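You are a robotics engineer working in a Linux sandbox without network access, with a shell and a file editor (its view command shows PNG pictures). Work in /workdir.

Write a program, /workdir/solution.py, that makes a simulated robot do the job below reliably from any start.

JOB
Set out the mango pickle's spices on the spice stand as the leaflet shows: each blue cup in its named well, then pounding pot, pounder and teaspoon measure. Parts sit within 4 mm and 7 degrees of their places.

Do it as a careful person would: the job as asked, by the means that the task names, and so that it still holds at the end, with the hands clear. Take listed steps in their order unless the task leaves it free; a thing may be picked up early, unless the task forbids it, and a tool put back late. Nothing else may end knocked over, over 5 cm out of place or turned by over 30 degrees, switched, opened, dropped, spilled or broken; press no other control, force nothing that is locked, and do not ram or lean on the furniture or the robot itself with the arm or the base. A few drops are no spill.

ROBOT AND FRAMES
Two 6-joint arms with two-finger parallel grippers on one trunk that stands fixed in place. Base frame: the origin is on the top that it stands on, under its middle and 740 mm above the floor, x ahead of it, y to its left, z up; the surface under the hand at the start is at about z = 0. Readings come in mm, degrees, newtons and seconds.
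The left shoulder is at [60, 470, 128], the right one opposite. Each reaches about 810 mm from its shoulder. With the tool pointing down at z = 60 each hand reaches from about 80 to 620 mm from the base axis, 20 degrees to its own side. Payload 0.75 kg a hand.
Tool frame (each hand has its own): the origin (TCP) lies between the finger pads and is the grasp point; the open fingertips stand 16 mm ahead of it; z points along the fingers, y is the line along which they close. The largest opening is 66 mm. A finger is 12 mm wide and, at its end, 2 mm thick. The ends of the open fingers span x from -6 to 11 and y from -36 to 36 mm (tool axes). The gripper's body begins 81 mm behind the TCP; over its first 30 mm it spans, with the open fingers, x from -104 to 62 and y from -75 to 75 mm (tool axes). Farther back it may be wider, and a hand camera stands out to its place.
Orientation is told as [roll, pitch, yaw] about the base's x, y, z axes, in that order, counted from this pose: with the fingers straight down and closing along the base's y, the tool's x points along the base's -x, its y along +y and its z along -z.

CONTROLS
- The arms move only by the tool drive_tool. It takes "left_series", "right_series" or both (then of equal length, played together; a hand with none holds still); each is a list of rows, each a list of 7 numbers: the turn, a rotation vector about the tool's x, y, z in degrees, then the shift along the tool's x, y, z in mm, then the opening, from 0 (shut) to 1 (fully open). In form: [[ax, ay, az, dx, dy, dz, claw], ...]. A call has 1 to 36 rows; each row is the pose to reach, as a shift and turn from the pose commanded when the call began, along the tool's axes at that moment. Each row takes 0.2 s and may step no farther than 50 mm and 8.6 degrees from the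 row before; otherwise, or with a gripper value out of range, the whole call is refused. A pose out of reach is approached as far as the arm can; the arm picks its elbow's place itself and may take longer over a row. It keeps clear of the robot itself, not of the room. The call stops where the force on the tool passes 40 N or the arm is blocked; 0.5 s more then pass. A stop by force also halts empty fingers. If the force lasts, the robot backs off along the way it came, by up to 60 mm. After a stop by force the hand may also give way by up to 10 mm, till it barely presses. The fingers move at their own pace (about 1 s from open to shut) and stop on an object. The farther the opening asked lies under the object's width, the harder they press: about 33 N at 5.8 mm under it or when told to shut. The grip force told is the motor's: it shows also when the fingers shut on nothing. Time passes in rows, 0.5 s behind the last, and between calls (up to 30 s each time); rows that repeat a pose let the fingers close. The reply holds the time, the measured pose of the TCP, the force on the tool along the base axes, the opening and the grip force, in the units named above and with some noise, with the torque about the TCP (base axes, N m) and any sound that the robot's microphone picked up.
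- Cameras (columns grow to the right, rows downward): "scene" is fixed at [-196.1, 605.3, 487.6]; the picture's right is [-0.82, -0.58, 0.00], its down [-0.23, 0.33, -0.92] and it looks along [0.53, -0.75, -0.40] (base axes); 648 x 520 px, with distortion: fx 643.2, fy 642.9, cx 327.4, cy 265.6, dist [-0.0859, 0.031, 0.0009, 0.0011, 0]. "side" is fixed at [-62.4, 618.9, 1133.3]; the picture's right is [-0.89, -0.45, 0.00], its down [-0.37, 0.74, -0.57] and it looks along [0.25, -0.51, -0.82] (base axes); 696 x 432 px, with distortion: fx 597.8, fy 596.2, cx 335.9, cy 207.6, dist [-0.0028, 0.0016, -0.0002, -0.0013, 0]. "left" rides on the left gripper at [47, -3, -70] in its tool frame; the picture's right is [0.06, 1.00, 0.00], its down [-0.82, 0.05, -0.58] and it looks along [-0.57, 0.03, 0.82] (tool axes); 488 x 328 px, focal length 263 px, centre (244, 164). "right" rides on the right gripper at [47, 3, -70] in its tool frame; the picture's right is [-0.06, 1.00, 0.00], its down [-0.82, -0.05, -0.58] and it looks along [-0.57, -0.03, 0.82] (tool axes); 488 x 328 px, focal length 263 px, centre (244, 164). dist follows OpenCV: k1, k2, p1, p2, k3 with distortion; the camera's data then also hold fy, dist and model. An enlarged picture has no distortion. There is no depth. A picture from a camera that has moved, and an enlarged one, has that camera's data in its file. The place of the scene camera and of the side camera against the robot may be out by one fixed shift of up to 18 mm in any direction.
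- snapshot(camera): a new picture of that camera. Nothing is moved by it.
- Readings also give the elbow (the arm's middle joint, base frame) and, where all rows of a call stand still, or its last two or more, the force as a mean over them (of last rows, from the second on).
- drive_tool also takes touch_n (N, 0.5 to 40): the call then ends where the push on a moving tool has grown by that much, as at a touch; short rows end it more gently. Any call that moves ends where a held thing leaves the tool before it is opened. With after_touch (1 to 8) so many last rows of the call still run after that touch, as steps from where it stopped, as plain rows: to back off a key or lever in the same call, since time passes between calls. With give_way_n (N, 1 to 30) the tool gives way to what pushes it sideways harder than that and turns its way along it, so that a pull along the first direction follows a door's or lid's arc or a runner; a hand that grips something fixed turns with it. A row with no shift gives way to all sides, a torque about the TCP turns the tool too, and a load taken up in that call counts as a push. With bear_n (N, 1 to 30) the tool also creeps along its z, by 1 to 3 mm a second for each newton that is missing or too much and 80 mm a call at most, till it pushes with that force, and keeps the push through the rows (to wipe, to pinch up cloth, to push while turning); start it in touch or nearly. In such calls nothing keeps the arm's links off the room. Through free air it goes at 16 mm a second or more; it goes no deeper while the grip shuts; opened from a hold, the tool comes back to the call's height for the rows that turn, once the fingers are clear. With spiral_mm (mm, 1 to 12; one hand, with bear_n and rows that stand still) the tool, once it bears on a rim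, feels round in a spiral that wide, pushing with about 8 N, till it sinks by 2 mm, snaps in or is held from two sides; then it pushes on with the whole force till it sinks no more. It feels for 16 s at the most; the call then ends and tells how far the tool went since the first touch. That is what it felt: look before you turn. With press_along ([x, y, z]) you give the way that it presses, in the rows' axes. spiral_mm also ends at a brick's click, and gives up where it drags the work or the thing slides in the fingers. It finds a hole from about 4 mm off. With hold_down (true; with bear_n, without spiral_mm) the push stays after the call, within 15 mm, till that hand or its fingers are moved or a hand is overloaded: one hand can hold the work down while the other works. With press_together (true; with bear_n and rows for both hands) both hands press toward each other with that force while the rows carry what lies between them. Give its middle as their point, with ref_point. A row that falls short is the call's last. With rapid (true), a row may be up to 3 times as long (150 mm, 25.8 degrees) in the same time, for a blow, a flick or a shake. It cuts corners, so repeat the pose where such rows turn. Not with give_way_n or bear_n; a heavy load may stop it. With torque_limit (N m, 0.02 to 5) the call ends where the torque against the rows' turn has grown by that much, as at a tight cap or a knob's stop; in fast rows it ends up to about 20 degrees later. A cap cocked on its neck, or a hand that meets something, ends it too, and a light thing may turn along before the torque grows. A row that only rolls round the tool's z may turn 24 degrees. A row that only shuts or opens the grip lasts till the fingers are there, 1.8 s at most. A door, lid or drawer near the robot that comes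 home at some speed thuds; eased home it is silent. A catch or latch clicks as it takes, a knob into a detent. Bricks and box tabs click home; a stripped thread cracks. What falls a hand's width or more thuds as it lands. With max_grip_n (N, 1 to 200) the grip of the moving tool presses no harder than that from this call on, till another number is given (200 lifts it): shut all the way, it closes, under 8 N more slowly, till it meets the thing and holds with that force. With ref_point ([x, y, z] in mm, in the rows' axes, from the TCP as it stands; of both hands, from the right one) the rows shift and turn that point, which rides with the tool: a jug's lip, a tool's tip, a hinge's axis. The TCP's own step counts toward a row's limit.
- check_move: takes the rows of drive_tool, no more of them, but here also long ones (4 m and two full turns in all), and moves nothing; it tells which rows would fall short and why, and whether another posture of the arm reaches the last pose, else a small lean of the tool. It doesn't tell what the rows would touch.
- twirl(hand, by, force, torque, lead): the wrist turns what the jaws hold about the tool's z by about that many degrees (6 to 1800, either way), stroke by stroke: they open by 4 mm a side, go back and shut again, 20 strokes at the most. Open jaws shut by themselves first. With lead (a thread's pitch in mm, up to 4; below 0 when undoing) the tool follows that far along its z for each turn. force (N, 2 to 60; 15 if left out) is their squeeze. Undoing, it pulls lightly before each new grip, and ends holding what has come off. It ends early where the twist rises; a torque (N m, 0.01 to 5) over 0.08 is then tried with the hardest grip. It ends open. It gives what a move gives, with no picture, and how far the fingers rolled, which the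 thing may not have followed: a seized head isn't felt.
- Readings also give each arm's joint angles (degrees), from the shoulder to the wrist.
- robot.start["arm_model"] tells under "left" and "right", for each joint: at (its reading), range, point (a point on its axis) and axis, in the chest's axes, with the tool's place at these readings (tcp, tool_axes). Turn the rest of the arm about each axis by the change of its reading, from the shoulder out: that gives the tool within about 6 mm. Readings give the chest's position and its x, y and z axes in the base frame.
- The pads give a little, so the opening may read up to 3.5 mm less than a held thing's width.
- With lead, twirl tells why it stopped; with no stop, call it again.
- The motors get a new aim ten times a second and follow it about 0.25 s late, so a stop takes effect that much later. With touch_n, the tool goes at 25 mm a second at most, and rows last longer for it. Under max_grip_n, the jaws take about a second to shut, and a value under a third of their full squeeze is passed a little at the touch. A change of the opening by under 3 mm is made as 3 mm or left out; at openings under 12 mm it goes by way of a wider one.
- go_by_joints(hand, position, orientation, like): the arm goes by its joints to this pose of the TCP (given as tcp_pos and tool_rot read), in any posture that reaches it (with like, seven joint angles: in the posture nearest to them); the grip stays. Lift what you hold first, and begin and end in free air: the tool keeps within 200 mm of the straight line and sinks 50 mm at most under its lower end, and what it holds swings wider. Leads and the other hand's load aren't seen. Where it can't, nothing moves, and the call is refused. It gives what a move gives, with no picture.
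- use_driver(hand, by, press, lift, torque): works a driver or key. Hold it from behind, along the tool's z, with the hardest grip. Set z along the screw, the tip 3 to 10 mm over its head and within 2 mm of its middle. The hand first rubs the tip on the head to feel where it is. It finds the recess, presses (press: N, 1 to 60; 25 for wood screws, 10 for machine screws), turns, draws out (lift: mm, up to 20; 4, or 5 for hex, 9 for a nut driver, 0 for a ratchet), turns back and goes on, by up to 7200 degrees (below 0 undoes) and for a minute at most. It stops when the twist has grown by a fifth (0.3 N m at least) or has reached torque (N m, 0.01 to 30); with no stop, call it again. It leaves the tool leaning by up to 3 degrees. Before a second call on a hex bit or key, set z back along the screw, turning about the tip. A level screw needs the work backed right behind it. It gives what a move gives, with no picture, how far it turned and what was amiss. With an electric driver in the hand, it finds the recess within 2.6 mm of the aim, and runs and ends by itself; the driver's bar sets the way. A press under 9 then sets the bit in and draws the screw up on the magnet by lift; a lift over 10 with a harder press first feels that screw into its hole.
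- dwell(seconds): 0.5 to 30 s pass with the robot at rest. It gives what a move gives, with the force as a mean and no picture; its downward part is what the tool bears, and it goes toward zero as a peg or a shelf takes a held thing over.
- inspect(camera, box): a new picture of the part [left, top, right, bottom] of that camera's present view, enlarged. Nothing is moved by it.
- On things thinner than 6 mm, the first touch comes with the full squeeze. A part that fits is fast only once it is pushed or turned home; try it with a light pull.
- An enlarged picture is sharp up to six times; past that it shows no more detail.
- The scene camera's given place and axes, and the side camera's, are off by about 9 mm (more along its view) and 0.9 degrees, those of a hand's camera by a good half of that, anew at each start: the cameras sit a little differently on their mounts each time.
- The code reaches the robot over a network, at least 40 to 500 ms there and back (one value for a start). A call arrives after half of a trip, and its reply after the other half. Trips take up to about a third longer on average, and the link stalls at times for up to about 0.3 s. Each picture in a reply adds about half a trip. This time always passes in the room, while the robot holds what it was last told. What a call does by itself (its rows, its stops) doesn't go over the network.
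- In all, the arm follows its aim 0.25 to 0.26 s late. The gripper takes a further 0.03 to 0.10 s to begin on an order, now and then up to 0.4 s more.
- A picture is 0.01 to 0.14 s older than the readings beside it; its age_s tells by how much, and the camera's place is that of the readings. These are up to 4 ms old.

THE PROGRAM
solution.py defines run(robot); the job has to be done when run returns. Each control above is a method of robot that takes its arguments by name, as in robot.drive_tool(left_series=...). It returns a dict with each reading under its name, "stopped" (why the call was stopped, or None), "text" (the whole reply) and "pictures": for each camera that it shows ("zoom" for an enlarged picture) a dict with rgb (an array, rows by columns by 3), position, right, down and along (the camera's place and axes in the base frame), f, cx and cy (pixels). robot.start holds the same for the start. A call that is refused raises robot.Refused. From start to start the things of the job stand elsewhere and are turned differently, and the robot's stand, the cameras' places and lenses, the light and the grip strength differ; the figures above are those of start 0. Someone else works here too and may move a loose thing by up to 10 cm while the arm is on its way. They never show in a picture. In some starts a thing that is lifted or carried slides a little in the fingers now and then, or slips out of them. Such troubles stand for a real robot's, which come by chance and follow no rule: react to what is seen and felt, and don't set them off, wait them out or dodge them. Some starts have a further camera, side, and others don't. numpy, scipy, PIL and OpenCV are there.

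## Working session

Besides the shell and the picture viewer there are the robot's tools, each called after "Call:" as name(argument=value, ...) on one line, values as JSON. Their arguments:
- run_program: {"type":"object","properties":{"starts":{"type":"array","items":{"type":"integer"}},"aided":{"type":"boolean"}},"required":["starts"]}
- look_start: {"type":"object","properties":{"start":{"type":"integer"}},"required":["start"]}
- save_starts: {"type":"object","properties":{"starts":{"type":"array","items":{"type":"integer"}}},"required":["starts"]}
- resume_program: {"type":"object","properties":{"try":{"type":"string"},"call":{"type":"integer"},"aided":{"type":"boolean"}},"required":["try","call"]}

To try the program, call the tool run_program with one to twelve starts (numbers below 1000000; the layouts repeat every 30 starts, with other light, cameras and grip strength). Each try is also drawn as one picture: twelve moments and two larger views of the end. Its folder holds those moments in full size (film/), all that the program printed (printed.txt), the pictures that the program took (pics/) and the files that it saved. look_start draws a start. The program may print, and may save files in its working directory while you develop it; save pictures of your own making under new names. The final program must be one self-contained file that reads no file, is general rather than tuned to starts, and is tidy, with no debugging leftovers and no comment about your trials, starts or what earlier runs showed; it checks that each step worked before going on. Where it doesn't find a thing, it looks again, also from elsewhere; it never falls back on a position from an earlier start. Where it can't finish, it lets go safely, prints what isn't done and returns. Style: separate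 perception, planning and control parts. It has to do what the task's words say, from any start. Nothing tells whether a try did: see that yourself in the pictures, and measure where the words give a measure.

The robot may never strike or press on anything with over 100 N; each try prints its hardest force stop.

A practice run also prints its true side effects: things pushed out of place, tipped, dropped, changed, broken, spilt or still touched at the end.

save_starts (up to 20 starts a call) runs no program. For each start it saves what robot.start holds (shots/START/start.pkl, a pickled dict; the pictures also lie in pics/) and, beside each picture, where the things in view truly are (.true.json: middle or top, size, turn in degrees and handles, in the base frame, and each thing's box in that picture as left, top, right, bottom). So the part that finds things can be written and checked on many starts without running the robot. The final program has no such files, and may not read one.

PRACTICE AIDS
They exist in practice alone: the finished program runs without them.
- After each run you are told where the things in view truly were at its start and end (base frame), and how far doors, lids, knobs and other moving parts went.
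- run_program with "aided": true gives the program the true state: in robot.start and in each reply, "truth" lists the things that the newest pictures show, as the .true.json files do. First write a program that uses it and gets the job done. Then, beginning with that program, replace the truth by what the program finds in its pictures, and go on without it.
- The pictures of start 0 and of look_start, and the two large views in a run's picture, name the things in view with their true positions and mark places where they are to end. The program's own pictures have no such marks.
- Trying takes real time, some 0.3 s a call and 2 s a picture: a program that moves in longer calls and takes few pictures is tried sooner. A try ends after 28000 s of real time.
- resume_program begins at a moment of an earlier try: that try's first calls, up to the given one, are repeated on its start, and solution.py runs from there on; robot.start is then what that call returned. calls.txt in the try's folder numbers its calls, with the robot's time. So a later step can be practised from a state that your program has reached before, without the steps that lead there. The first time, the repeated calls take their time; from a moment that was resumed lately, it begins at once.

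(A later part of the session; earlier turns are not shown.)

```bash
cd /workdir && ls && wc -l src/*.py && cat src/a_model.py src/b_calib.py
```

```text
build.py
dev
pics
runs
shots
solution.py
src
src_v1
src_v2
start0
summary.py
view
  380 src/a_model.py
   89 src/b_calib.py
  242 src/c1_view.py
  205 src/c2_parts.py
  189 src/c3_scene.py
  235 src/d_plan.py
  171 src/e_control.py
  310 src/f_job.py
 1821 total
"""Set out the mango pickle's spices on the spice stand.

The hand cameras do all the seeing. The stand serves as a calibration target, so that
parts and hands are known in the *table frame*: origin on the table under the stand's
middle, x towards the stand's back, y to the left, z up. Lengths are mm, angles radians.

The file has five parts: models, calibration, perception, planning and control; the job
that ties them together comes last.
"""
import contextlib
import itertools
from dataclasses import dataclass, field

import cv2
import numpy as np
from scipy.ndimage import maximum_filter1d
from scipy.optimize import linear_sum_assignment
from scipy.spatial.transform import Rotation

# ======================================================================================
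# Models: rigid motions, the robot, the stand and the parts
# ======================================================================================

DEG = np.pi / 180
DOWN = np.diag([-1.0, 1.0, -1.0])  # the tool's axes with the fingers straight down
inv = np.linalg.inv
norm = np.linalg.norm


def rigid(rotation=np.eye(3), position=(0, 0, 0)):
    """4x4 poses from rotations and positions; either may be a stack."""
    rotation, position = np.asarray(rotation, float), np.asarray(position, float)
    pose = np.zeros(np.broadcast_shapes(rotation.shape[:-2], position.shape[:-1]) + (4, 4))
    pose[..., :3, :3], pose[..., :3, 3], pose[..., 3, 3] = rotation, position, 1
    return pose


def turn(axis, angle):
    """Rotation matrices about axis 0, 1 or 2."""
    angle = np.asarray(angle, float)
    i, j = (axis + 1) % 3, (axis + 2) % 3
    rotation = np.zeros(angle.shape + (3, 3))
    rotation[..., axis, axis] = 1
    rotation[..., i, i] = rotation[..., j, j] = np.cos(angle)
    rotation[..., j, i], rotation[..., i, j] = np.sin(angle), -np.sin(angle)
    return rotation


def from_twist(twist):
    """Poses from (rotation vector, shift)."""
    twist = np.asarray(twist, float)
    return rigid(Rotation.from_rotvec(twist[..., :3]).as_matrix(), twist[..., 3:])


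def to_twist(pose):
    return np.concatenate([Rotation.from_matrix(pose[..., :3, :3]).as_rotvec(), pose[..., :3, 3]], -1)


def carry(pose, points):
    """Points (n, 3) as each of the poses places them."""
    return np.asarray(points, float) @ np.swapaxes(pose[..., :3, :3], -1, -2) + pose[..., None, :3, 3]


def shifted(pose, shift):
    return rigid(position=shift) @ pose


def raised(pose, height):
    return shifted(pose, (0, 0, height))


def wrap(angle):
    return (angle + np.pi) % (2 * np.pi) - np.pi


def upright(position, yaw=0.0):
    return rigid(turn(2, yaw), position)


def yaw_of(pose):
    return np.arctan2(pose[..., 1, 0], pose[..., 0, 0])


def lean_of(pose):
    """The angle between a part's axis and the vertical."""
    return np.arccos(np.clip(pose[..., 2, 2], -1, 1))


def angle_between(first, second):
    return norm(to_twist(inv(first) @ second)[:3])


def tool_pose(position, yaw, pitch=0.0, roll=0.0):
    return rigid(turn(2, yaw) @ turn(1, pitch) @ turn(0, roll) @ DOWN, position)


def tool_angles(pose):
    """Yaw, pitch and roll of a tool pose."""
    return Rotation.from_matrix(pose[..., :3, :3] @ DOWN).as_euler("ZYX")


def ring(centre, radius, count):
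    """Points and anticlockwise tangents of a level circle."""
    angle = np.arange(count) * 2 * np.pi / count
    cos, sin, zero = np.cos(angle), np.sin(angle), np.zeros(count)
    return np.asarray(centre) + radius * np.c_[cos, sin, zero], np.c_[-sin, cos, zero]


def line(start, end, count):
    """Points and tangents of a segment, without its ends."""
    start, end = np.asarray(start, float), np.asarray(end, float)
    share = np.arange(1, count + 1)[:, None] / (count + 1)
    return start + share * (end - start), np.tile((end - start) / norm(end - start), (count, 1))


def join(pieces):
    """Concatenate tuples of arrays column by column."""
    return tuple(np.concatenate(column) for column in zip(*pieces))


def lattice(*axes):
    return np.array(list(itertools.product(*axes)), float)


# ---- The arms ------------------------------------------------------------------------

HANDS = ("left", "right")
SIDE = {"left": 1, "right": -1}
SHOULDER = {hand: np.array([60.0, 470.0 * side, 128.0]) for hand, side in SIDE.items()}
UPPER_ARM, FOREARM, HAND_LENGTH = np.array([60.0, 0.0, 300.0]), 300.0, 200.0
WRIST_TO_TOOL = np.array([[0.0, 0.0, 1.0], [0.0, 1.0, 0.0], [-1.0, 0.0, 0.0]])
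FULL_OPENING = 66.0
PAD = np.array([2.0, 0.0, 8.0])  # midway between the pads, where they bite, tool frame
FINGERTIP = np.array([3.0, 0.0, 16.0])  # midway between the fingers' ends, tool frame
WALL_LINE = np.array([(-275.0, -473.0), (-225.0, -550.0), (-190.0, -570.0)])  # the upper arm stays left of it


def forward_kinematics(hand, joints):
    """The tool's pose in the base frame for six joint angles, counted as on the right arm."""
    q = np.moveaxis(np.asarray(joints), -1, 0)
    upper = turn(2, q[0]) @ turn(1, q[1])
    fore = upper @ turn(1, q[2] - np.pi / 2)
    axes = fore @ turn(0, q[3]) @ turn(1, q[4]) @ turn(0, q[5]) @ WRIST_TO_TOOL
    wrist = SHOULDER[hand] + upper @ UPPER_ARM + FOREARM * fore[..., 0]
    return rigid(axes, wrist + HAND_LENGTH * axes[..., 2])


def wrist_from_shoulder(hand, pose):
    return pose[..., :3, 3] - HAND_LENGTH * pose[..., :3, 2] - SHOULDER[hand]


def lean_limit(hand, waist, stand):
    """The shoulder angle down to which the upper arm may lean back and keep off the wall and its sill."""
    waists, leans = np.arange(-180, 181, 3) * DEG, np.arange(0, -70, -0.25) * DEG
    outwards = np.c_[np.cos(waists), np.sin(waists), 0 * waists][:, None]
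    tops = carry(inv(stand), SHOULDER[hand] + UPPER_ARM[2] * np.sin(leans)[:, None] * outwards)
    clear = np.cumprod(tops[..., 1] > np.interp(tops[..., 0], *WALL_LINE.T), 1).sum(1)
    return np.interp(waist, waists, leans[np.maximum(clear - 1, 0)])


def within_reach(hand, pose, stand, span=596.0):
    """Poses moved level, if need be, till the wrist is neither too far from the shoulder nor too near."""
    wrist = wrist_from_shoulder(hand, pose)
    radius, height = norm(wrist[..., :2], axis=-1), wrist[..., 2]
    elbow = turn(1, lean_limit(hand, np.arctan2(wrist[..., 1], wrist[..., 0]), stand)) @ UPPER_ARM
    nearest = elbow[..., 0] + np.sqrt(np.maximum(FOREARM ** 2 - (height - elbow[..., 2]) ** 2, 0))
    share = np.clip(radius, nearest, np.sqrt(span ** 2 - height ** 2)) / radius
    return shifted(pose, (share - 1)[..., None] * wrist * [1, 1, 0])


def inverse_kinematics(hand, pose):
    """The elbow-up joint angles for tool poses in the base frame."""
    wrist = wrist_from_shoulder(hand, pose)
    upper, crook = norm(UPPER_ARM), np.arctan2(UPPER_ARM[0], UPPER_ARM[2])
    span = np.clip(norm(wrist, axis=-1), 20, upper + FOREARM - 0.01)
    waist = np.arctan2(wrist[..., 1], wrist[..., 0])
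    shoulder = (np.arctan2(norm(wrist[..., :2], axis=-1), wrist[..., 2]) - crook
                - np.arccos((upper ** 2 + span ** 2 - FOREARM ** 2) / (2 * upper * span)))
    elbow = np.pi + crook - np.arccos((upper ** 2 + FOREARM ** 2 - span ** 2) / (2 * upper * FOREARM))
    fore = turn(2, waist) @ turn(1, shoulder + elbow - np.pi / 2)
    rest = np.swapaxes(fore, -1, -2) @ pose[..., :3, :3] @ WRIST_TO_TOOL.T
    return np.stack([waist, shoulder, elbow, np.arctan2(rest[..., 1, 0], -rest[..., 2, 0]),
                     np.arccos(np.clip(rest[..., 0, 0], -1, 1)),
                     np.arctan2(rest[..., 0, 1], rest[..., 0, 2])], -1)


def gravity_load(joints):
    """The weight's torque on each joint, in rough proportion."""
    q = np.moveaxis(np.asarray(joints), -1, 0)
    dip = q[1] + q[2] - np.pi / 2
    wrist = 0.25 * (np.cos(dip) * np.cos(q[4]) - np.sin(dip) * np.sin(q[4]) * np.cos(q[3]))
    elbow = 0.6 * np.cos(dip) + wrist
    return np.stack([0 * dip, np.sin(q[1] + 0.2) + elbow, elbow, 0 * dip, wrist, 0 * dip], -1)


# A finger's cross-sections: z, its span in x, its span in y beyond half the opening.
FINGER_SECTIONS = np.array([[16, -2, 8.2, 0, 2.3], [-14, -12.7, 14.3, 3, 14.8], [-33, -20, 19, 5, 23],
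                            [-42, -28, 27, 6, 26], [-52, -28, 27, 6, 26], [-70, -20, 20, 6, 26]])


def finger_corners(opening, side, depths):
    """Corners of one finger's cross-sections at these tool z."""
    table = FINGER_SECTIONS[::-1]
    back, front, inner, outer = (np.interp(depths, table[:, 0], table[:, k]) for k in range(1, 5))
    return np.concatenate([np.c_[x, side * (opening / 2 + y), depths]
                           for x in (back, (back + front) / 2, front) for y in (inner, outer)])


# ---- The stand -----------------------------------------------------------------------

SPICES = ("turmeric", "chilli", "hing", "mustard", "salt")
ORDER = SPICES + ("pot", "pounder", "spoon")  # the leaflet's steps
BOARD_TOP, STAND_TOP = 8.0, 40.0
BOARD_HALF, STAND_HALF = np.array([120.0, 330.0]), np.array([102.0, 134.0])
WELL_FLOOR, HOLE_FLOOR, PEG_TOP = 30.0, 18.0, 50.0
POT_WELL, POUNDER_HOLE = np.array([-32.0, 0.0]), np.array([-78.0, 78.0])
SPOKE = {name: (2 - k) * 42 * DEG for k, name in enumerate(SPICES)}
WELLS = {name: POT_WELL + 96 * np.array([np.cos(a), np.sin(a)]) for name, a in SPOKE.items()}
PEGS = lattice((-87.5, -68.5), (-117, -57))
PEG_HALF = np.array([2.5, 5.0])
WOOD, WHITE = np.array([160.0, 100.0, 60.0]), np.array([215.0, 215.0, 212.0])
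LABEL_COLOUR = dict(zip(SPICES, np.array([[235.0, 195, 70], [205, 80, 60], [225, 222, 180],
                                          [70, 65, 45], [235, 235, 235]])))

# Where each part's foot belongs. A cup's label lies on its -x side, the spoon's bowl on its +x side.
PLACES = {name: upright([*WELLS[name], WELL_FLOOR]) for name in SPICES}
PLACES["pot"] = upright([*POT_WELL, WELL_FLOOR])
PLACES["pounder"] = upright([*POUNDER_HOLE, HOLE_FLOOR])
PLACES["spoon"] = upright([-78.0, -66.5, STAND_TOP], 90 * DEG)


def rectangle(half, z):
    """Corners of a level rectangle about the origin, anticlockwise."""
    return np.c_[np.array([[-1, -1], [1, -1], [1, 1], [-1, 1]]) * half, np.full(4, z)]


def label_corners(name):
    spoke = upright([*POT_WELL, 0], SPOKE[name])
    return carry(spoke, rectangle((6.55, 20.1), STAND_TOP) + [59.3, 0, 0])


# ---- The parts -----------------------------------------------------------------------

class Turned:
    """A solid of revolution standing on the origin, given by (radius, height) pairs."""

    def __init__(self, profile, material=None, bore=0.0):
        self.radii, self.heights = np.array(profile, float).T
        self.radius, self.height = self.radii.max(), self.heights[-1]
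        self.material, self.hollow = material, bore
        self.skin = np.concatenate([ring((0, 0, z), r, 16)[0] for r, z in profile])
        # points that show the part's material (weight above zero) or its contents (below zero)
        if bore:
            points = np.vstack([ring((0, 0, self.height), bore + 0.5, 24)[0], ring((0, 0, self.height - 3), 10, 6)[0]])
            self.probes = points, np.repeat([1.0, -1.0], [24, 6])
        else:
            heights = np.linspace(0.25, 0.95, 4) * self.height
            points = np.vstack([ring((0, 0, z), np.interp(z, self.heights, self.radii) - 1, 10)[0] for z in heights])
            self.probes = points, np.ones(len(points))

    def distance(self, points):
        """Roughly how far points lie outside the solid; negative inside."""
        z = points[..., 2]
        radial = norm(points[..., :2], axis=-1) - np.interp(z, self.heights, self.radii)
        return corner_distance(radial, np.maximum(-z, z - self.height))

    def creases(self, eye):
        """Points and tangents that may lie on the outline as seen from the eye."""
        pieces = [ring((0, 0, z), r, int(2.4 * r) + 12) for r, z in zip(self.radii, self.heights)]
        bearing, reach = np.arctan2(eye[1], eye[0]), max(norm(eye[:2]), 1e-6)
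        for r0, r1, z0, z1 in zip(self.radii, self.radii[1:], self.heights, self.heights[1:]):
            cosine = (r0 - (z0 - eye[2]) * (r1 - r0) / (z1 - z0)) / reach
            if abs(cosine) < 1 and z1 - z0 > 4:
                for angle in bearing + np.arccos(cosine) * np.array([-1, 1]):
                    cos, sin = np.cos(angle), np.sin(angle)
                    pieces.append(line((r0 * cos, r0 * sin, z0), (r1 * cos, r1 * sin, z1), int((z1 - z0) / 2.5)))
        return join(pieces)

    def mouth(self):
        """The inner edge of the rim."""
        return ring((0, 0, self.height), self.hollow, 60)

    def hulls(self):
        """Convex pieces that together cover the solid."""
        return [self.skin[k:k + 32] for k in range(0, len(self.skin) - 16, 16)]


class Spoon:
    """The teaspoon measure, lying along x about its middle with the bowl at +x."""
    BOWL = Turned([(14.2, 0), (15, 1), (15, 16)], bore=12.45)
    BOWL_AT = np.array([44.5, 0.0, 0.0])
    HANDLE_AT, HANDLE_HALF, ROUNDING = np.array([-14.0, 0.0, 8.0]), np.array([45.5, 6.0, 8.0]), 1.3
    radius, height, material, hollow = 60.0, 16.0, "pale wood", 0.0

    def __init__(self):
        self.handle = self.HANDLE_AT + lattice(*[(-1, 1)] * 3) * self.HANDLE_HALF
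        self.skin = np.vstack([self.BOWL.skin + self.BOWL_AT,
                               self.HANDLE_AT + lattice(np.linspace(-1, 1, 8), (-1, 1), (-1, 1)) * self.HANDLE_HALF])
        points = np.vstack([lattice(np.linspace(-56, 22, 5), (-4, 4), (14,)), ring(self.BOWL_AT + [0, 0, 13], 13, 8)[0],
                            lattice((-50, -10), (-17, 17), (7,))])
        self.probes = points, np.repeat([1.0, -1.0], [18, 4])

    def distance(self, points):
        return np.minimum(self.BOWL.distance(points - self.BOWL_AT),
                          box_distance(points - self.HANDLE_AT, self.HANDLE_HALF - self.ROUNDING) - self.ROUNDING)

    def creases(self, eye):
        points, tangents = self.BOWL.creases(eye - self.BOWL_AT)
        pieces = [(points + self.BOWL_AT, tangents)]
        core = self.HANDLE_AT + lattice(*[(-1, 1)] * 3) * (self.HANDLE_HALF - self.ROUNDING)
        for start, end in itertools.combinations(core, 2):
            if np.count_nonzero(start != end) == 1:
                across = np.cross(end - start, eye - start)
                across *= self.ROUNDING / (norm(across) + 1e-9)
                pieces += [line(start + k * across, end + k * across, 24 if start[0] != end[0] else 6) for k in (-1, 1)]
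        return join(pieces)

    def mouth(self):
        points, tangents = self.BOWL.mouth()
        return points + self.BOWL_AT, tangents

    def hulls(self):
        return [self.BOWL.skin + self.BOWL_AT, self.handle]


def corner_distance(first, second):
    """Distance to the meet of two half spaces at right angles, from the distance to each."""
    return np.hypot(np.maximum(first, 0), np.maximum(second, 0)) + np.minimum(np.maximum(first, second), 0)


def box_distance(points, half):
    beyond = np.abs(points) - half
    return norm(np.maximum(beyond, 0), axis=-1) + np.minimum(beyond.max(-1), 0)


CUP = Turned([(23.4, 0), (24.85, 1.5), (24.85, 35.8)], "blue", bore=23.2)
POT = Turned([(26, 0), (27, 1), (27, 11.5), (25, 16), (25, 41), (28, 49.2), (27.3, 50)], "brass")
POUNDER = Turned([(7, 0), (11, 4), (11, 23), (7, 39.5), (6.9, 87), (9.5, 93), (9.5, 101.8), (5.8, 106)], "brass")
HOLDER = Turned([(20, 0), (20, 20)])  # the pounder's socket on the work board
SPOON = Spoon()

# How each is held: the point between the pads, the width there, and the squeeze in N.
GRASPS = {CUP: ((0, 0, 25.5), 50.0, 18.0), POT: ((0, 0, 42), 55.0, 33.0),
          POUNDER: ((0, 0, 96), 19.0, 33.0), SPOON: ((-28, 0, 12), 12.0, 33.0)}
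SHAPES = {**dict.fromkeys(SPICES, CUP), "pot": POT, "pounder": POUNDER, "spoon": SPOON}


def on_stand(spots):
    return (np.abs(spots) < STAND_HALF).all(-1)


def support_height(spots, well_radius=7):
    """The height of what a part stands on at these spots (n, 2); it drops into a well within the radius."""
    height = np.where((np.abs(spots) < BOARD_HALF + 10).all(-1), BOARD_TOP, 0)
    height = np.where(on_stand(spots), STAND_TOP, height)
    for name in ORDER[:-1]:
        height = np.where(norm(spots - PLACES[name][:2, 3], axis=-1) < well_radius, PLACES[name][2, 3], height)
    return height


def sunk(shape, pose):
    """Whether a part at this pose would reach into what it stands on."""
    skin = carry(pose, shape.skin)
    lowest = skin[skin[:, 2].argmin()]
    return lowest[2] < support_height(lowest[:2], 27) - 5


def unsteady(shape, pose):
    """Whether a part at this pose is tilted or raised, or stands across an edge."""
    return (lean_of(pose) > 3 * DEG or pose[2, 3] > support_height(pose[:2, 3]) + 4
            or np.ptp(support_height(carry(pose, shape.skin)[:, :2], 0)) > 0)


def seat_depth(shape, pose):
    """How deep a part at this pose sits in a well, in a socket or between the pegs."""
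    if on_stand(pose[:2, 3]):
        brim = PEG_TOP if shape is SPOON else STAND_TOP
    else:
        brim = BOARD_TOP + HOLDER.height if shape is POUNDER else 0
    return max(brim - pose[2, 3], 0) if lean_of(pose) < 20 * DEG else 0


# ======================================================================================
# Calibration: where the hands and their cameras truly are
# ======================================================================================

class Calibration:
    """A Kalman filter over the stand's place and the errors in both arms' readings."""
    ARM_SPREAD = {"joints": np.array([1.0, 0.7, 0.7, 3.0, 3.0, 3.0]) * DEG,
                  "flex": np.array([0.01, 0.5, 0.7, 0.01, 1.5, 0.01]) * DEG,
                  "base": np.array([5.0, 5.0, 4.0]),
                  "mount": np.r_[[0.5 * DEG] * 3, 5.0, 4.0, 6.0],
                  "local": np.r_[[0.15 * DEG] * 3, 0.7, 0.7, 0.9]}
    LOCAL_RANGE = 15 * DEG  # joint travel over which the local error is renewed

    def __init__(self, mounts):
        self.nominal_mount = mounts
        self.slots, spread = {"stand": slice(0, 3)}, [300.0, 300.0, 30 * DEG]
        for hand, (key, values) in itertools.product(HANDS, self.ARM_SPREAD.items()):
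            self.slots[hand, key] = slice(len(spread), len(spread) + len(values))
            spread += list(values)
        self.spread = np.array(spread)
        self.state, self.covariance = np.zeros(len(spread)), np.diag(self.spread ** 2)
        self.posture = {}

    def stand(self, state=None):
        """The table frame in the base frame."""
        x, y, yaw = (self.state if state is None else state)[self.slots["stand"]]
        return upright((x, y, 0), yaw)

    def seed_stand(self, pose):
        self.state[self.slots["stand"]] = *pose[:2, 3], yaw_of(pose)

    def mount(self, hand, state=None):
        """The camera in the tool frame."""
        state = self.state if state is None else state
        return self.nominal_mount[hand] @ from_twist(state[self.slots[hand, "mount"]])

    def tool(self, hand, reading, state=None):
        """The tool's true pose in the table frame for a pose as the robot reads it."""
        state = self.state if state is None else state
        offsets, flex, base, local = (state[self.slots[hand, key]] for key in ("joints", "flex", "base", "local"))
        joints = inverse_kinematics(hand, reading)
        pose = forward_kinematics(hand, joints + offsets + flex * gravity_load(joints))
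        pose = rigid(from_twist(local)[:3, :3] @ pose[..., :3, :3], pose[..., :3, 3] + base + local[3:])
        return inv(self.stand(state)) @ pose

    def camera(self, hand, reading, state=None):
        return self.tool(hand, reading, state) @ self.mount(hand, state)

    def reading_for(self, hand, pose):
        """What the robot has to read for the tool to be truly at this pose."""
        reading = self.stand() @ pose
        for _ in range(4):
            reading = reading @ inv(self.tool(hand, reading)) @ pose
        return reading

    def note_posture(self, hand, reading):
        """Let the local error fade as the arm leaves the posture where it was measured."""
        joints = inverse_kinematics(hand, reading)
        travel = norm((joints - self.posture.get(hand, joints)) * [1, 1, 1, 0.5, 0.5, 0.3])
        self.posture[hand] = joints
        keep = np.ones(len(self.state))
        keep[self.slots[hand, "local"]] = np.exp(-travel / self.LOCAL_RANGE)
        self.state *= keep
        self.covariance = self.covariance * np.outer(keep, keep) + np.diag((1 - keep ** 2) * self.spread ** 2)

    def _linearise(self, predict, state):
        pose, steps = predict(state), 1e-4 * self.spread
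        moved = np.array([predict(state + step) for step in np.diag(steps)])
        return pose, to_twist(inv(pose) @ moved).T / steps

    def expect(self, predict):
        """The pose that predict(state) gives at present, and its information matrix."""
        pose, jacobian = self._linearise(predict, self.state)
        return pose, inv(jacobian @ self.covariance @ jacobian.T + np.eye(6) * 1e-9)

    def update(self, predict, fit):
        """Take in a fit of the pose that predict(state) models."""
        state = self.state
        for _ in range(3):
            pose, jacobian = self._linearise(predict, state)
            prior = jacobian @ self.covariance @ jacobian.T
            gain = self.covariance @ jacobian.T @ inv(np.eye(6) + fit.information @ prior)
            miss = to_twist(inv(fit.pose) @ pose) + jacobian @ (self.state - state)
            state = self.state - gain @ (fit.information @ miss + fit.gradient)
        self.state = state
        self.covariance = self.covariance - gain @ fit.information @ jacobian @ self.covariance
        self.covariance = (self.covariance + self.covariance.T) / 2
```

```bash
cd /workdir && cat src/d_plan.py
```

```text
# ======================================================================================
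# Planning: clearance, postures, viewpoints, grasps and routes
# ======================================================================================

GRIPPER_BODY = np.vstack([lattice(np.linspace(-24, 24, 4), np.linspace(-77, 77, 12), (-74,)),
                          lattice((38, 52, 66), (-14, 0, 14), (-58, -85)),
                          lattice((-38, -53, -68), np.linspace(-30, 30, 5), (-90,)),
                          lattice((-85, -104, -120), np.linspace(-35, 35, 5), (-88, -150)),
                          lattice((-45, 45), (-45, 45), (-150, -215))])
FINGER_DEPTHS = np.array([16, 10, 4, -2, -8, -14, -23, -33, -42, -52])
MAST = Turned([(52, 0), (52, 60), (40, 61), (40, 110), (22, 111), (22, 220)])
TURRET = Turned([(100, 0), (100, 10), (60, 11), (60, 85), (45, 86), (45, 190)])
POSTS = [(MAST, (0, 0, 0))] + [(TURRET, (*shoulder[:2], 0)) for shoulder in SHOULDER.values()]
RELAY_SPOTS = np.array([(-76, 36, STAND_TOP), (*POT_WELL, WELL_FLOOR), (0, -230, BOARD_TOP), (0, 220, BOARD_TOP)])
RELAY_COST = 4.0


def finger_points(opening):
    return np.vstack([finger_corners(opening, side, FINGER_DEPTHS) for side in (-1, 1)])


def hand_points(opening):
    return np.vstack([GRIPPER_BODY, finger_points(opening)])


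def base_gap(hand, readings):
    """How far a hand is from where the robot refuses to take it, for fear of meeting the arm's base."""
    def gap(points, top):
        return box_distance(carry(readings, points) - SHOULDER[hand] * [1, 1, 0], [27, 21, top]).min(-1)
    return np.minimum(gap(finger_points(FULL_OPENING), 55) - 85, gap(GRIPPER_BODY, -20) - 112)


def openings(shape):
    """How wide the fingers are to come down round a part, and to let go of it."""
    return np.minimum(GRASPS[shape][1] + np.array([24, 10]), FULL_OPENING)


def beyond(value, limit, scale):
    return (np.maximum(value - limit, 0) / scale) ** 2


@dataclass
class Hop:
    """One pick and place: the hand, how it holds the part, and where it sets it down."""
    cost: float
    hand: str
    hold: np.ndarray  # the tool in the part's frame
    place: np.ndarray  # the part in the table frame


class Planner:
    """Chooses tool poses, all in the table frame, for the scene as it is known."""
    YAWS = np.arange(36) * 10 * DEG
    PITCHES = np.arange(-30, 31, 10) * DEG

    def __init__(self, calibration, scene):
        self.calibration, self.scene = calibration, scene
        self.shunned = {hand: [] for hand in HANDS}  # poses that a hand did not get to

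    # ---- Costs ----

    def gaps(self, tools, points, ignore=()):
        """The least distance from these points of the tool to each obstacle, for each tool pose."""
        points = carry(tools, points)
        x, z = points[..., 0], points[..., 2]
        surfaces = np.min([z, box_distance(points, [*BOARD_HALF, BOARD_TOP]),
                           box_distance(points, [*STAND_HALF, STAND_TOP])], 0)
        leaflet = corner_distance(0.88 * (138 + 0.53 * z - x), z - 275)
        gaps = [surfaces, leaflet]
        gaps += [box_distance(points - [*peg, 0], [*PEG_HALF, PEG_TOP]) for peg in PEGS]
        gaps += [shape.distance(carry(self.calibration.stand(), points) - foot) - 8 for shape, foot in POSTS]
        gaps += [part.shape.distance(carry(inv(part.pose), points))
                 for part in self.scene.obstacles() if part not in ignore]
        return np.stack([gap.min(-1) for gap in gaps], -1)

    def crowding(self, tools, points, least, scale, ignore=()):
        """A cost that grows as the hand nears things, and is infinite within the least gap."""
        gaps = self.gaps(tools, points, ignore) - least
        return np.where(gaps.min(-1) < 0, np.inf, 15 * np.exp(-np.maximum(gaps, 0) / scale).sum(-1))

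    def strain(self, hand, tools):
        """A cost that grows as the arm nears its limits, and is infinite beyond them."""
        readings = self.calibration.reading_for(hand, tools)
        span = norm(wrist_from_shoulder(hand, readings), axis=-1)
        waist, shoulder, elbow, twist, bend, roll = np.moveaxis(inverse_kinematics(hand, readings), -1, 0)
        lean = (lean_limit(hand, waist, self.calibration.stand()) - shoulder) / DEG
        limits = [(span, 540, 590), (np.abs(waist) / DEG, 125, 160), (lean, -7, -1.5), (elbow / DEG, 155, 172),
                  (np.abs(twist) / DEG, 45, 100), (bend / DEG, 110, 122), (-bend / DEG, -35, -15),
                  (np.abs(roll) / DEG, 135, 166), (-base_gap(hand, readings), -16, 4)]
        cost = sum(4 * beyond(value, easy, hard - easy) for value, easy, hard in limits)
        for pose in self.shunned[hand]:
            offsets = to_twist(inv(pose) @ tools)
            cost = cost + 20 * ((norm(offsets[..., :3], axis=-1) < 14 * DEG) & (norm(offsets[..., 3:], axis=-1) < 25))
        return np.where(np.any([value > hard for value, _, hard in limits], 0), np.inf, cost)

    # ---- Viewpoints ----

    def viewpoint(self, hand, tool, target, distance, slant, bearing=None):
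        """The cost and tool pose of the best look at a target.

        The camera is to be about that far off, slant from the vertical, and at that
        bearing from the target if one is given.
        """
        yaw, pitch, far = lattice(self.YAWS, self.PITCHES[1:], distance * np.array([1, 1.25, 1.55, 1.9])).T
        tools = tool_pose((0, 0, 0), yaw, pitch)
        cameras = tools @ self.calibration.mount(hand)
        above_axis = np.clip(35 * DEG - pitch - slant, 0, 17 * DEG)
        sight = np.cos(above_axis)[:, None] * cameras[:, :3, 2] - np.sin(above_axis)[:, None] * cameras[:, :3, 1]
        tools[:, :3, 3] = target - far[:, None] * sight - cameras[:, :3, 3]
        cost = (self.strain(hand, tools) + self.crowding(tools, hand_points(FULL_OPENING), 18, 3)
                + 3 * np.log(far / distance) + ((np.arccos(-sight[:, 2]) - slant) / (12 * DEG)) ** 2
                + 0.5 * (pitch / (20 * DEG)) ** 2 + 0.15 * np.abs(wrap(yaw - tool_angles(tool)[0]))
                + np.where(tools[:, 2, 3] > 290, np.inf, 0))
        if bearing is not None:
            cost += (wrap(yaw + np.pi - bearing) / (25 * DEG)) ** 2
        return cost.min(), tools[cost.argmin()]

    # ---- Grasps ----

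    def _holds(self, shape):
        choices = (self.YAWS[::18], np.arange(-40, 41, 5) * DEG) if shape is SPOON else (self.YAWS, self.PITCHES)
        yaw, pitch = lattice(*choices).T
        return tool_pose(GRASPS[shape][0], yaw, pitch) @ rigid(position=-PAD)

    def _stance(self, hand, part, places, holds, opening):
        """The cost of standing with each hold (columns) round the part at each place (rows)."""
        tools = (places[:, None] @ holds).reshape(-1, 4, 4)
        _, first, index = np.unique(tools.reshape(-1, 16).round(3) + 0.0, True, True, axis=0)
        tools = tools[first]
        cost = (np.maximum(self.strain(hand, tools), self.strain(hand, shifted(tools, (0, 0, 40))))
                + (np.arccos(np.clip(-tools[:, 2, 2], -1, 1)) / (18 * DEG)) ** 2)
        able = np.isfinite(cost)
        if able.any():
            cost[able] += (self.crowding(tools[able], finger_points(opening), 0.5, 2.5, [part])
                           + self.crowding(tools[able], GRIPPER_BODY, 3, 5, [part]))
        return cost[index].reshape(len(places), -1)

    def _turns(self, part, spot):
        """The part standing on this spot at every yaw, beginning with its present one."""
        return upright(spot, yaw_of(part.pose) + self.YAWS)

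    def _goals(self, part):
        place = PLACES[part.name]
        return place[None] if part.shape in (CUP, SPOON) else self._turns(part, place[:3, 3])

    def _relays(self, part):
        """Clear places where the part may wait for another grasp."""
        if part.shape is POUNDER:
            return np.concatenate([self._turns(part, spot.pose[:3, 3]) for spot in self.scene.fixtures])
        spots = [*RELAY_SPOTS[2:]] if part.shape is SPOON else [*RELAY_SPOTS, PLACES[part.name][:3, 3]]
        places = np.concatenate([self._turns(part, spot) for spot in spots])
        for other in self.scene.obstacles():
            if other is not part:
                places = places[other.shape.distance(carry(inv(other.pose) @ places, part.shape.skin)).min(-1) > 8]
        return places

    def _turning(self, part, places):
        return 0.15 * np.abs(wrap(yaw_of(places) - yaw_of(part.pose)))[:, None]

    def hop(self, part):
        """The best next pick and place to bring the part to its place, by way of a relay if need be."""
        holds, goals, (wide, narrow) = self._holds(part.shape), self._goals(part), openings(part.shape)
        start = raised(part.pose, max(support_height(part.pose[:2, 3]) - part.pose[2, 3], 0))
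        blind = 8.0 * (part.shape is SPOON) * (holds[:, 0, 0] > 0)  # the camera would not see the pegs
        pick = {hand: self._stance(hand, part, start[None], holds, wide) for hand in HANDS}
        finish = {hand: self._stance(hand, part, goals, holds, narrow) + blind for hand in HANDS}
        options = [(hand, goals, pick[hand] + finish[hand]) for hand in HANDS]
        relays = self._relays(part)
        if len(relays) and min(costs.min() for _, _, costs in options) > RELAY_COST:
            wait = {hand: self._stance(hand, part, relays, holds, wide) for hand in HANDS}
            onward = np.min([(wait[hand] + finish[hand].min(0)).min(1) for hand in HANDS], 0)[:, None]
            options += [(hand, relays, pick[hand] + wait[hand] + onward + RELAY_COST) for hand in HANDS]
        hops = []
        for hand, places, costs in options:
            costs = costs + self._turning(part, places)
            place, hold = np.unravel_index(costs.argmin(), costs.shape)
            hops.append(Hop(costs.min(), hand, holds[hold], places[place]))
        return min(hops, key=lambda hop: hop.cost)

    def release_costs(self, hand, part, places):
        """The cost of letting go at each place, for the part as it now sits in the hand."""
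        return self._stance(hand, part, places, inv(part.grip)[None], openings(part.shape)[1])[:, 0]

    def refuge(self, hand, part):
        """A place near by where the held part can be set down, or None."""
        places = self._relays(part)
        if not len(places):
            return None
        costs = (self.release_costs(hand, part, raised(places, 4)) + self._turning(part, places)[:, 0]
                 + norm((places - part.pose)[:, :2, 3], axis=1) / 50)
        return places[costs.argmin()] if np.isfinite(costs.min()) else None

    # ---- Routes ----

    def _polar(self, hand, tool):
        """A tool pose as the wrist's radius and angle about the shoulder, height and three turns."""
        wrist = wrist_from_shoulder(hand, self.calibration.stand() @ tool)
        waist, (yaw, pitch, roll) = np.arctan2(wrist[1], wrist[0]), tool_angles(tool)
        last_joint = inverse_kinematics(hand, self.calibration.reading_for(hand, tool))[5]
        return np.array([norm(wrist[:2]), waist, tool[2, 3], wrap(yaw - waist + last_joint) - last_joint, pitch, roll])

    def sweep(self, hand, start, goal):
        """Tool poses from start to goal, the wrist swinging about the shoulder."""
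        ends = [self._polar(hand, tool) for tool in (start, goal)]
        change = ends[1] - ends[0]
        count = 2 + int(max(norm(goal[:3, 3] - start[:3, 3]) / 8, abs(change[1] + change[3]) / (4 * DEG)))
        radius, waist, height, twist, pitch, roll = np.linspace(*ends, count).T
        tools = tool_pose((0, 0, 0), waist + twist, pitch, roll)
        wrists = SHOULDER[hand] + radius[:, None] * np.c_[np.cos(waist), np.sin(waist), np.zeros(count)]
        tools[:, :3, 3] = carry(inv(self.calibration.stand()), wrists) + HAND_LENGTH * tools[:, :3, 2]
        tools[:, 2, 3] = height
        return self._reachable(hand, tools)

    def _reachable(self, hand, tools):
        readings = self.calibration.reading_for(hand, tools)
        return self.calibration.tool(hand, within_reach(hand, readings, self.calibration.stand()))

    def _clearances(self, hand, path, points, ignore):
        """The gaps along a path, with the one to the arm's base as a last column."""
        return np.c_[self.gaps(path, points, ignore), base_gap(hand, self.calibration.reading_for(hand, path))]

    def route(self, hand, start, goal, points, margin, ignore=()):
        """Poses up from start, across as low as is clear by the margin, and down to goal; or None."""
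        for height in np.arange(min(start[2, 3], goal[2, 3], 300), 301, 8):
            first, last = (self._reachable(hand, raised(tool, max(height - tool[2, 3], 0))) for tool in (start, goal))
            across = self.sweep(hand, first, last)
            if self._clearances(hand, across, points, ignore).min() < margin:
                continue
            up, down = self.sweep(hand, start, first), self.sweep(hand, goal, last)
            if all((gaps > np.minimum(gaps[0] - 2, margin / 2)).all()
                   for gaps in (self._clearances(hand, leg, points, ignore) for leg in (up, down))):
                return np.concatenate([up, across, down[::-1]])
        return None
```

```bash
cd /workdir && cat src/e_control.py
```

```text
# ======================================================================================
# Control: moving soft, sticky arms to true poses
# ======================================================================================

class Setback(Exception):
    """A step that did not work out."""


class Hindrance(Setback):
    """A hand that did not get to the pose that it was sent to."""

    def __init__(self, reason, goal):
        super().__init__(reason)
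        self.goal = goal


def read_pose(reply, hand):
    roll, pitch, yaw = np.array(reply[f"{hand}_tool_rot"]) * DEG
    return tool_pose(reply[f"{hand}_tcp_pos"], yaw, pitch, roll)


class Play:
    """Learns how far each joint stays behind its command: sag, and friction against its motion."""
    SAG = np.array([0, -1.0, -1.0, 0, 0, 0]) * DEG
    FRICTION = np.array([0.25, 0.55, 0.45, 0.13, 0.06, 0.28]) * DEG
    SCATTER = np.array([[0.09], [0.12], [0.2], [0.14], [0.2], [0.16]]) * DEG

    def __init__(self):
        self.terms = np.c_[self.SAG, np.zeros(6), self.FRICTION]
        self.covariance = np.tile(np.diag([0.5, 0.2, 0.15]) ** 2 * DEG ** 2, (6, 1, 1))

    @staticmethod
    def _causes(joints, sense):
        return np.stack(np.broadcast_arrays(gravity_load(joints), 1.0, sense), -1)

    def lag(self, joints, sense):
        return (self._causes(joints, sense) * self.terms).sum(-1)

    def forget(self, amount):
        """Allow for a change of posture or load."""
        self.covariance += np.diag([0.0, 1.0, 0.3]) * amount ** 2

    def learn(self, joints, sense, lag, which):
        causes = self._causes(joints, sense)
        lever = np.einsum("jab,jb->ja", self.covariance, causes)
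        gain = which[:, None] * lever / ((lever * causes).sum(1, keepdims=True) + self.SCATTER ** 2)
        self.terms = self.terms + gain * (lag - self.lag(joints, sense))[:, None]
        self.terms[:, 2] = np.maximum(self.terms[:, 2], 0)
        self.covariance = self.covariance - gain[:, :, None] * lever[:, None]


class Arm:
    """One arm with its gripper and camera. Poses are true ones, in the table frame."""

    def __init__(self, robot, hand, calibration):
        self.robot, self.hand, self.calibration = robot, hand, calibration
        self.play, self.claw = Play(), 1.0
        self._take(robot.start)
        self.command = self.reading

    def _take(self, reply):
        self.reply, self.reading = reply, read_pose(reply, self.hand)
        self.opening = reply[f"{self.hand}_gripper_width"]
        self.calibration.note_posture(self.hand, self.reading)

    @property
    def pose(self):
        return self.calibration.tool(self.hand, self.reading)

    def _call(self, control, **arguments):
        try:
            return getattr(self.robot, control)(**arguments)
        except self.robot.Refused as refusal:
            raise Setback(f"{control} was refused: {refusal}") from refusal

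    def wake(self):
        """Command a known pose close to the present one, so that later rows start from it."""
        command = within_reach(self.hand, raised(self.reading, 10), self.calibration.stand(), 575)
        with contextlib.suppress(Setback):
            self._take(self._call("go_by_joints", hand=self.hand, position=command[:3, 3].tolist(),
                                  orientation=(tool_angles(command)[::-1] / DEG).tolist(),
                                  like=self.reply[f"{self.hand}_joint angles"]))
            self.command = self.reading if self.reply["stopped"] else command

    def picture(self):
        picture = self._call("snapshot", camera=self.hand)["pictures"][self.hand]
        return View(self.hand, picture, self.reading, self.opening)

    def _drive(self, commands, **options):
        """Send commanded poses of the base frame as rows."""
        for batch in np.array_split(commands, (len(commands) + 23) // 24):
            rows = np.c_[to_twist(inv(self.command) @ batch) / np.repeat([DEG, 1], 3), np.full(len(batch), self.claw)]
            self._take(self._call("drive_tool", **{f"{self.hand}_series": rows.tolist()}, **options))
            self.command = self.reading if self.reply["stopped"] else batch[-1]
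            if self.reply["stopped"]:
                raise Setback(f"the {self.hand} arm stopped: {self.reply['stopped']}")
            if "out of reach" in self.reply["text"]:
                joints = inverse_kinematics(self.hand, self.reading)
                self.command = forward_kinematics(self.hand, joints + self.play.lag(joints, 0))
                return

    @staticmethod
    def _pace(readings, stride):
        """Poses along a path, one for each row, easing in and out."""
        steps = to_twist(inv(readings[:-1]) @ readings[1:])
        lengths = np.maximum(norm(steps[:, 3:], axis=1) / stride, norm(steps[:, :3], axis=1) / (6 * DEG)) + 1e-6
        count = int(np.ceil(lengths.sum())) + 2
        speeds = np.minimum(np.minimum(np.arange(1, count + 1) / 2, np.arange(count, 0, -1) / 3), 1)
        marks = np.interp(np.cumsum(speeds) / speeds.sum() * lengths.sum(), np.r_[0, np.cumsum(lengths)],
                          np.arange(len(readings)))
        leg = np.minimum(marks.astype(int), len(steps) - 1)
        return readings[leg] @ from_twist(steps[leg] * (marks - leg)[:, None])

    def follow(self, path, stride=30.0, in_touch=False):
        """Go through these poses, leading each joint by its play."""
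        readings = np.concatenate([[self.reading], self.calibration.reading_for(self.hand, np.asarray(path))])
        start, goals = (inverse_kinematics(self.hand, poses) for poses in (self.reading, self._pace(readings, stride)))
        commands, mark, sense = [], start, np.zeros(6)
        for goal in goals:
            moving = np.abs(goal - mark) > 0.04 * DEG
            sense, mark = np.where(moving, np.sign(goal - mark), sense), np.where(moving, goal, mark)
            commands.append(goal + self.play.lag(goal, sense))
        way = np.concatenate([[self.command], forward_kinematics(self.hand, np.array(commands + commands[-1:]))])
        try:
            self._drive(way[1:])
        except Setback as setback:
            if "left the tool" in str(setback):
                raise
            self._back_off(way)
            raise Hindrance(str(setback), path[-1]) from setback
        if in_touch:
            return
        if norm((self.reading - readings[-1])[:3, 3]) > 20 or angle_between(self.reading, readings[-1]) > 5 * DEG:
            raise Hindrance(f"the {self.hand} hand fell short", path[-1])
        joints = inverse_kinematics(self.hand, self.reading)
        self.play.forget(0.015 * DEG + min(0.002 * norm(joints - start), 0.08 * DEG))
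        self.play.learn(joints, sense, inverse_kinematics(self.hand, self.command) - joints, sense != 0)

    def _back_off(self, way):
        """Go back a few of the commanded poses that led here."""
        here = norm(inverse_kinematics(self.hand, way) - inverse_kinematics(self.hand, self.reading), axis=1).argmin()
        self._drive(self._pace(np.concatenate([[self.command], way[:max(here, 1)][::-1][:3]]), 15))

    def settle(self, goal, tolerance, point=FINGERTIP):
        """Close in on a pose until this point of the tool is within the tolerance sideways."""
        for _ in range(6):
            miss = (carry(self.pose, [point]) - carry(goal, [point]))[0]
            if norm(miss[:2]) < tolerance and abs(miss[2]) < 1.2 and angle_between(self.pose, goal) < 0.7 * DEG:
                return
            self.follow([goal], 10)

    def rise(self, height, stride=12.0):
        """Go straight up, or as nearly so as the arm reaches."""
        reading = within_reach(self.hand, raised(self.reading, height), self.calibration.stand())
        self.follow([self.calibration.tool(self.hand, reading)], stride)

    def nudge_down(self, depth):
        """Lower the command a little, for a hand that friction has held back."""
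        self._drive(np.array([raised(self.command, -depth)] * 2))

    def touch_down(self, depth):
        """Go straight down by this much, or till something is felt."""
        steps = np.linspace(0, -depth, int(abs(depth) / 5) + 3)[1:]
        self._drive(np.array([raised(self.command, step) for step in steps]), touch_n=12)

    def set_opening(self, width, **options):
        self.claw = float(np.clip(width / FULL_OPENING, 0, 1))
        self._drive(np.array([self.command] * 6), **options)
        self.play.forget(0.2 * DEG)
```

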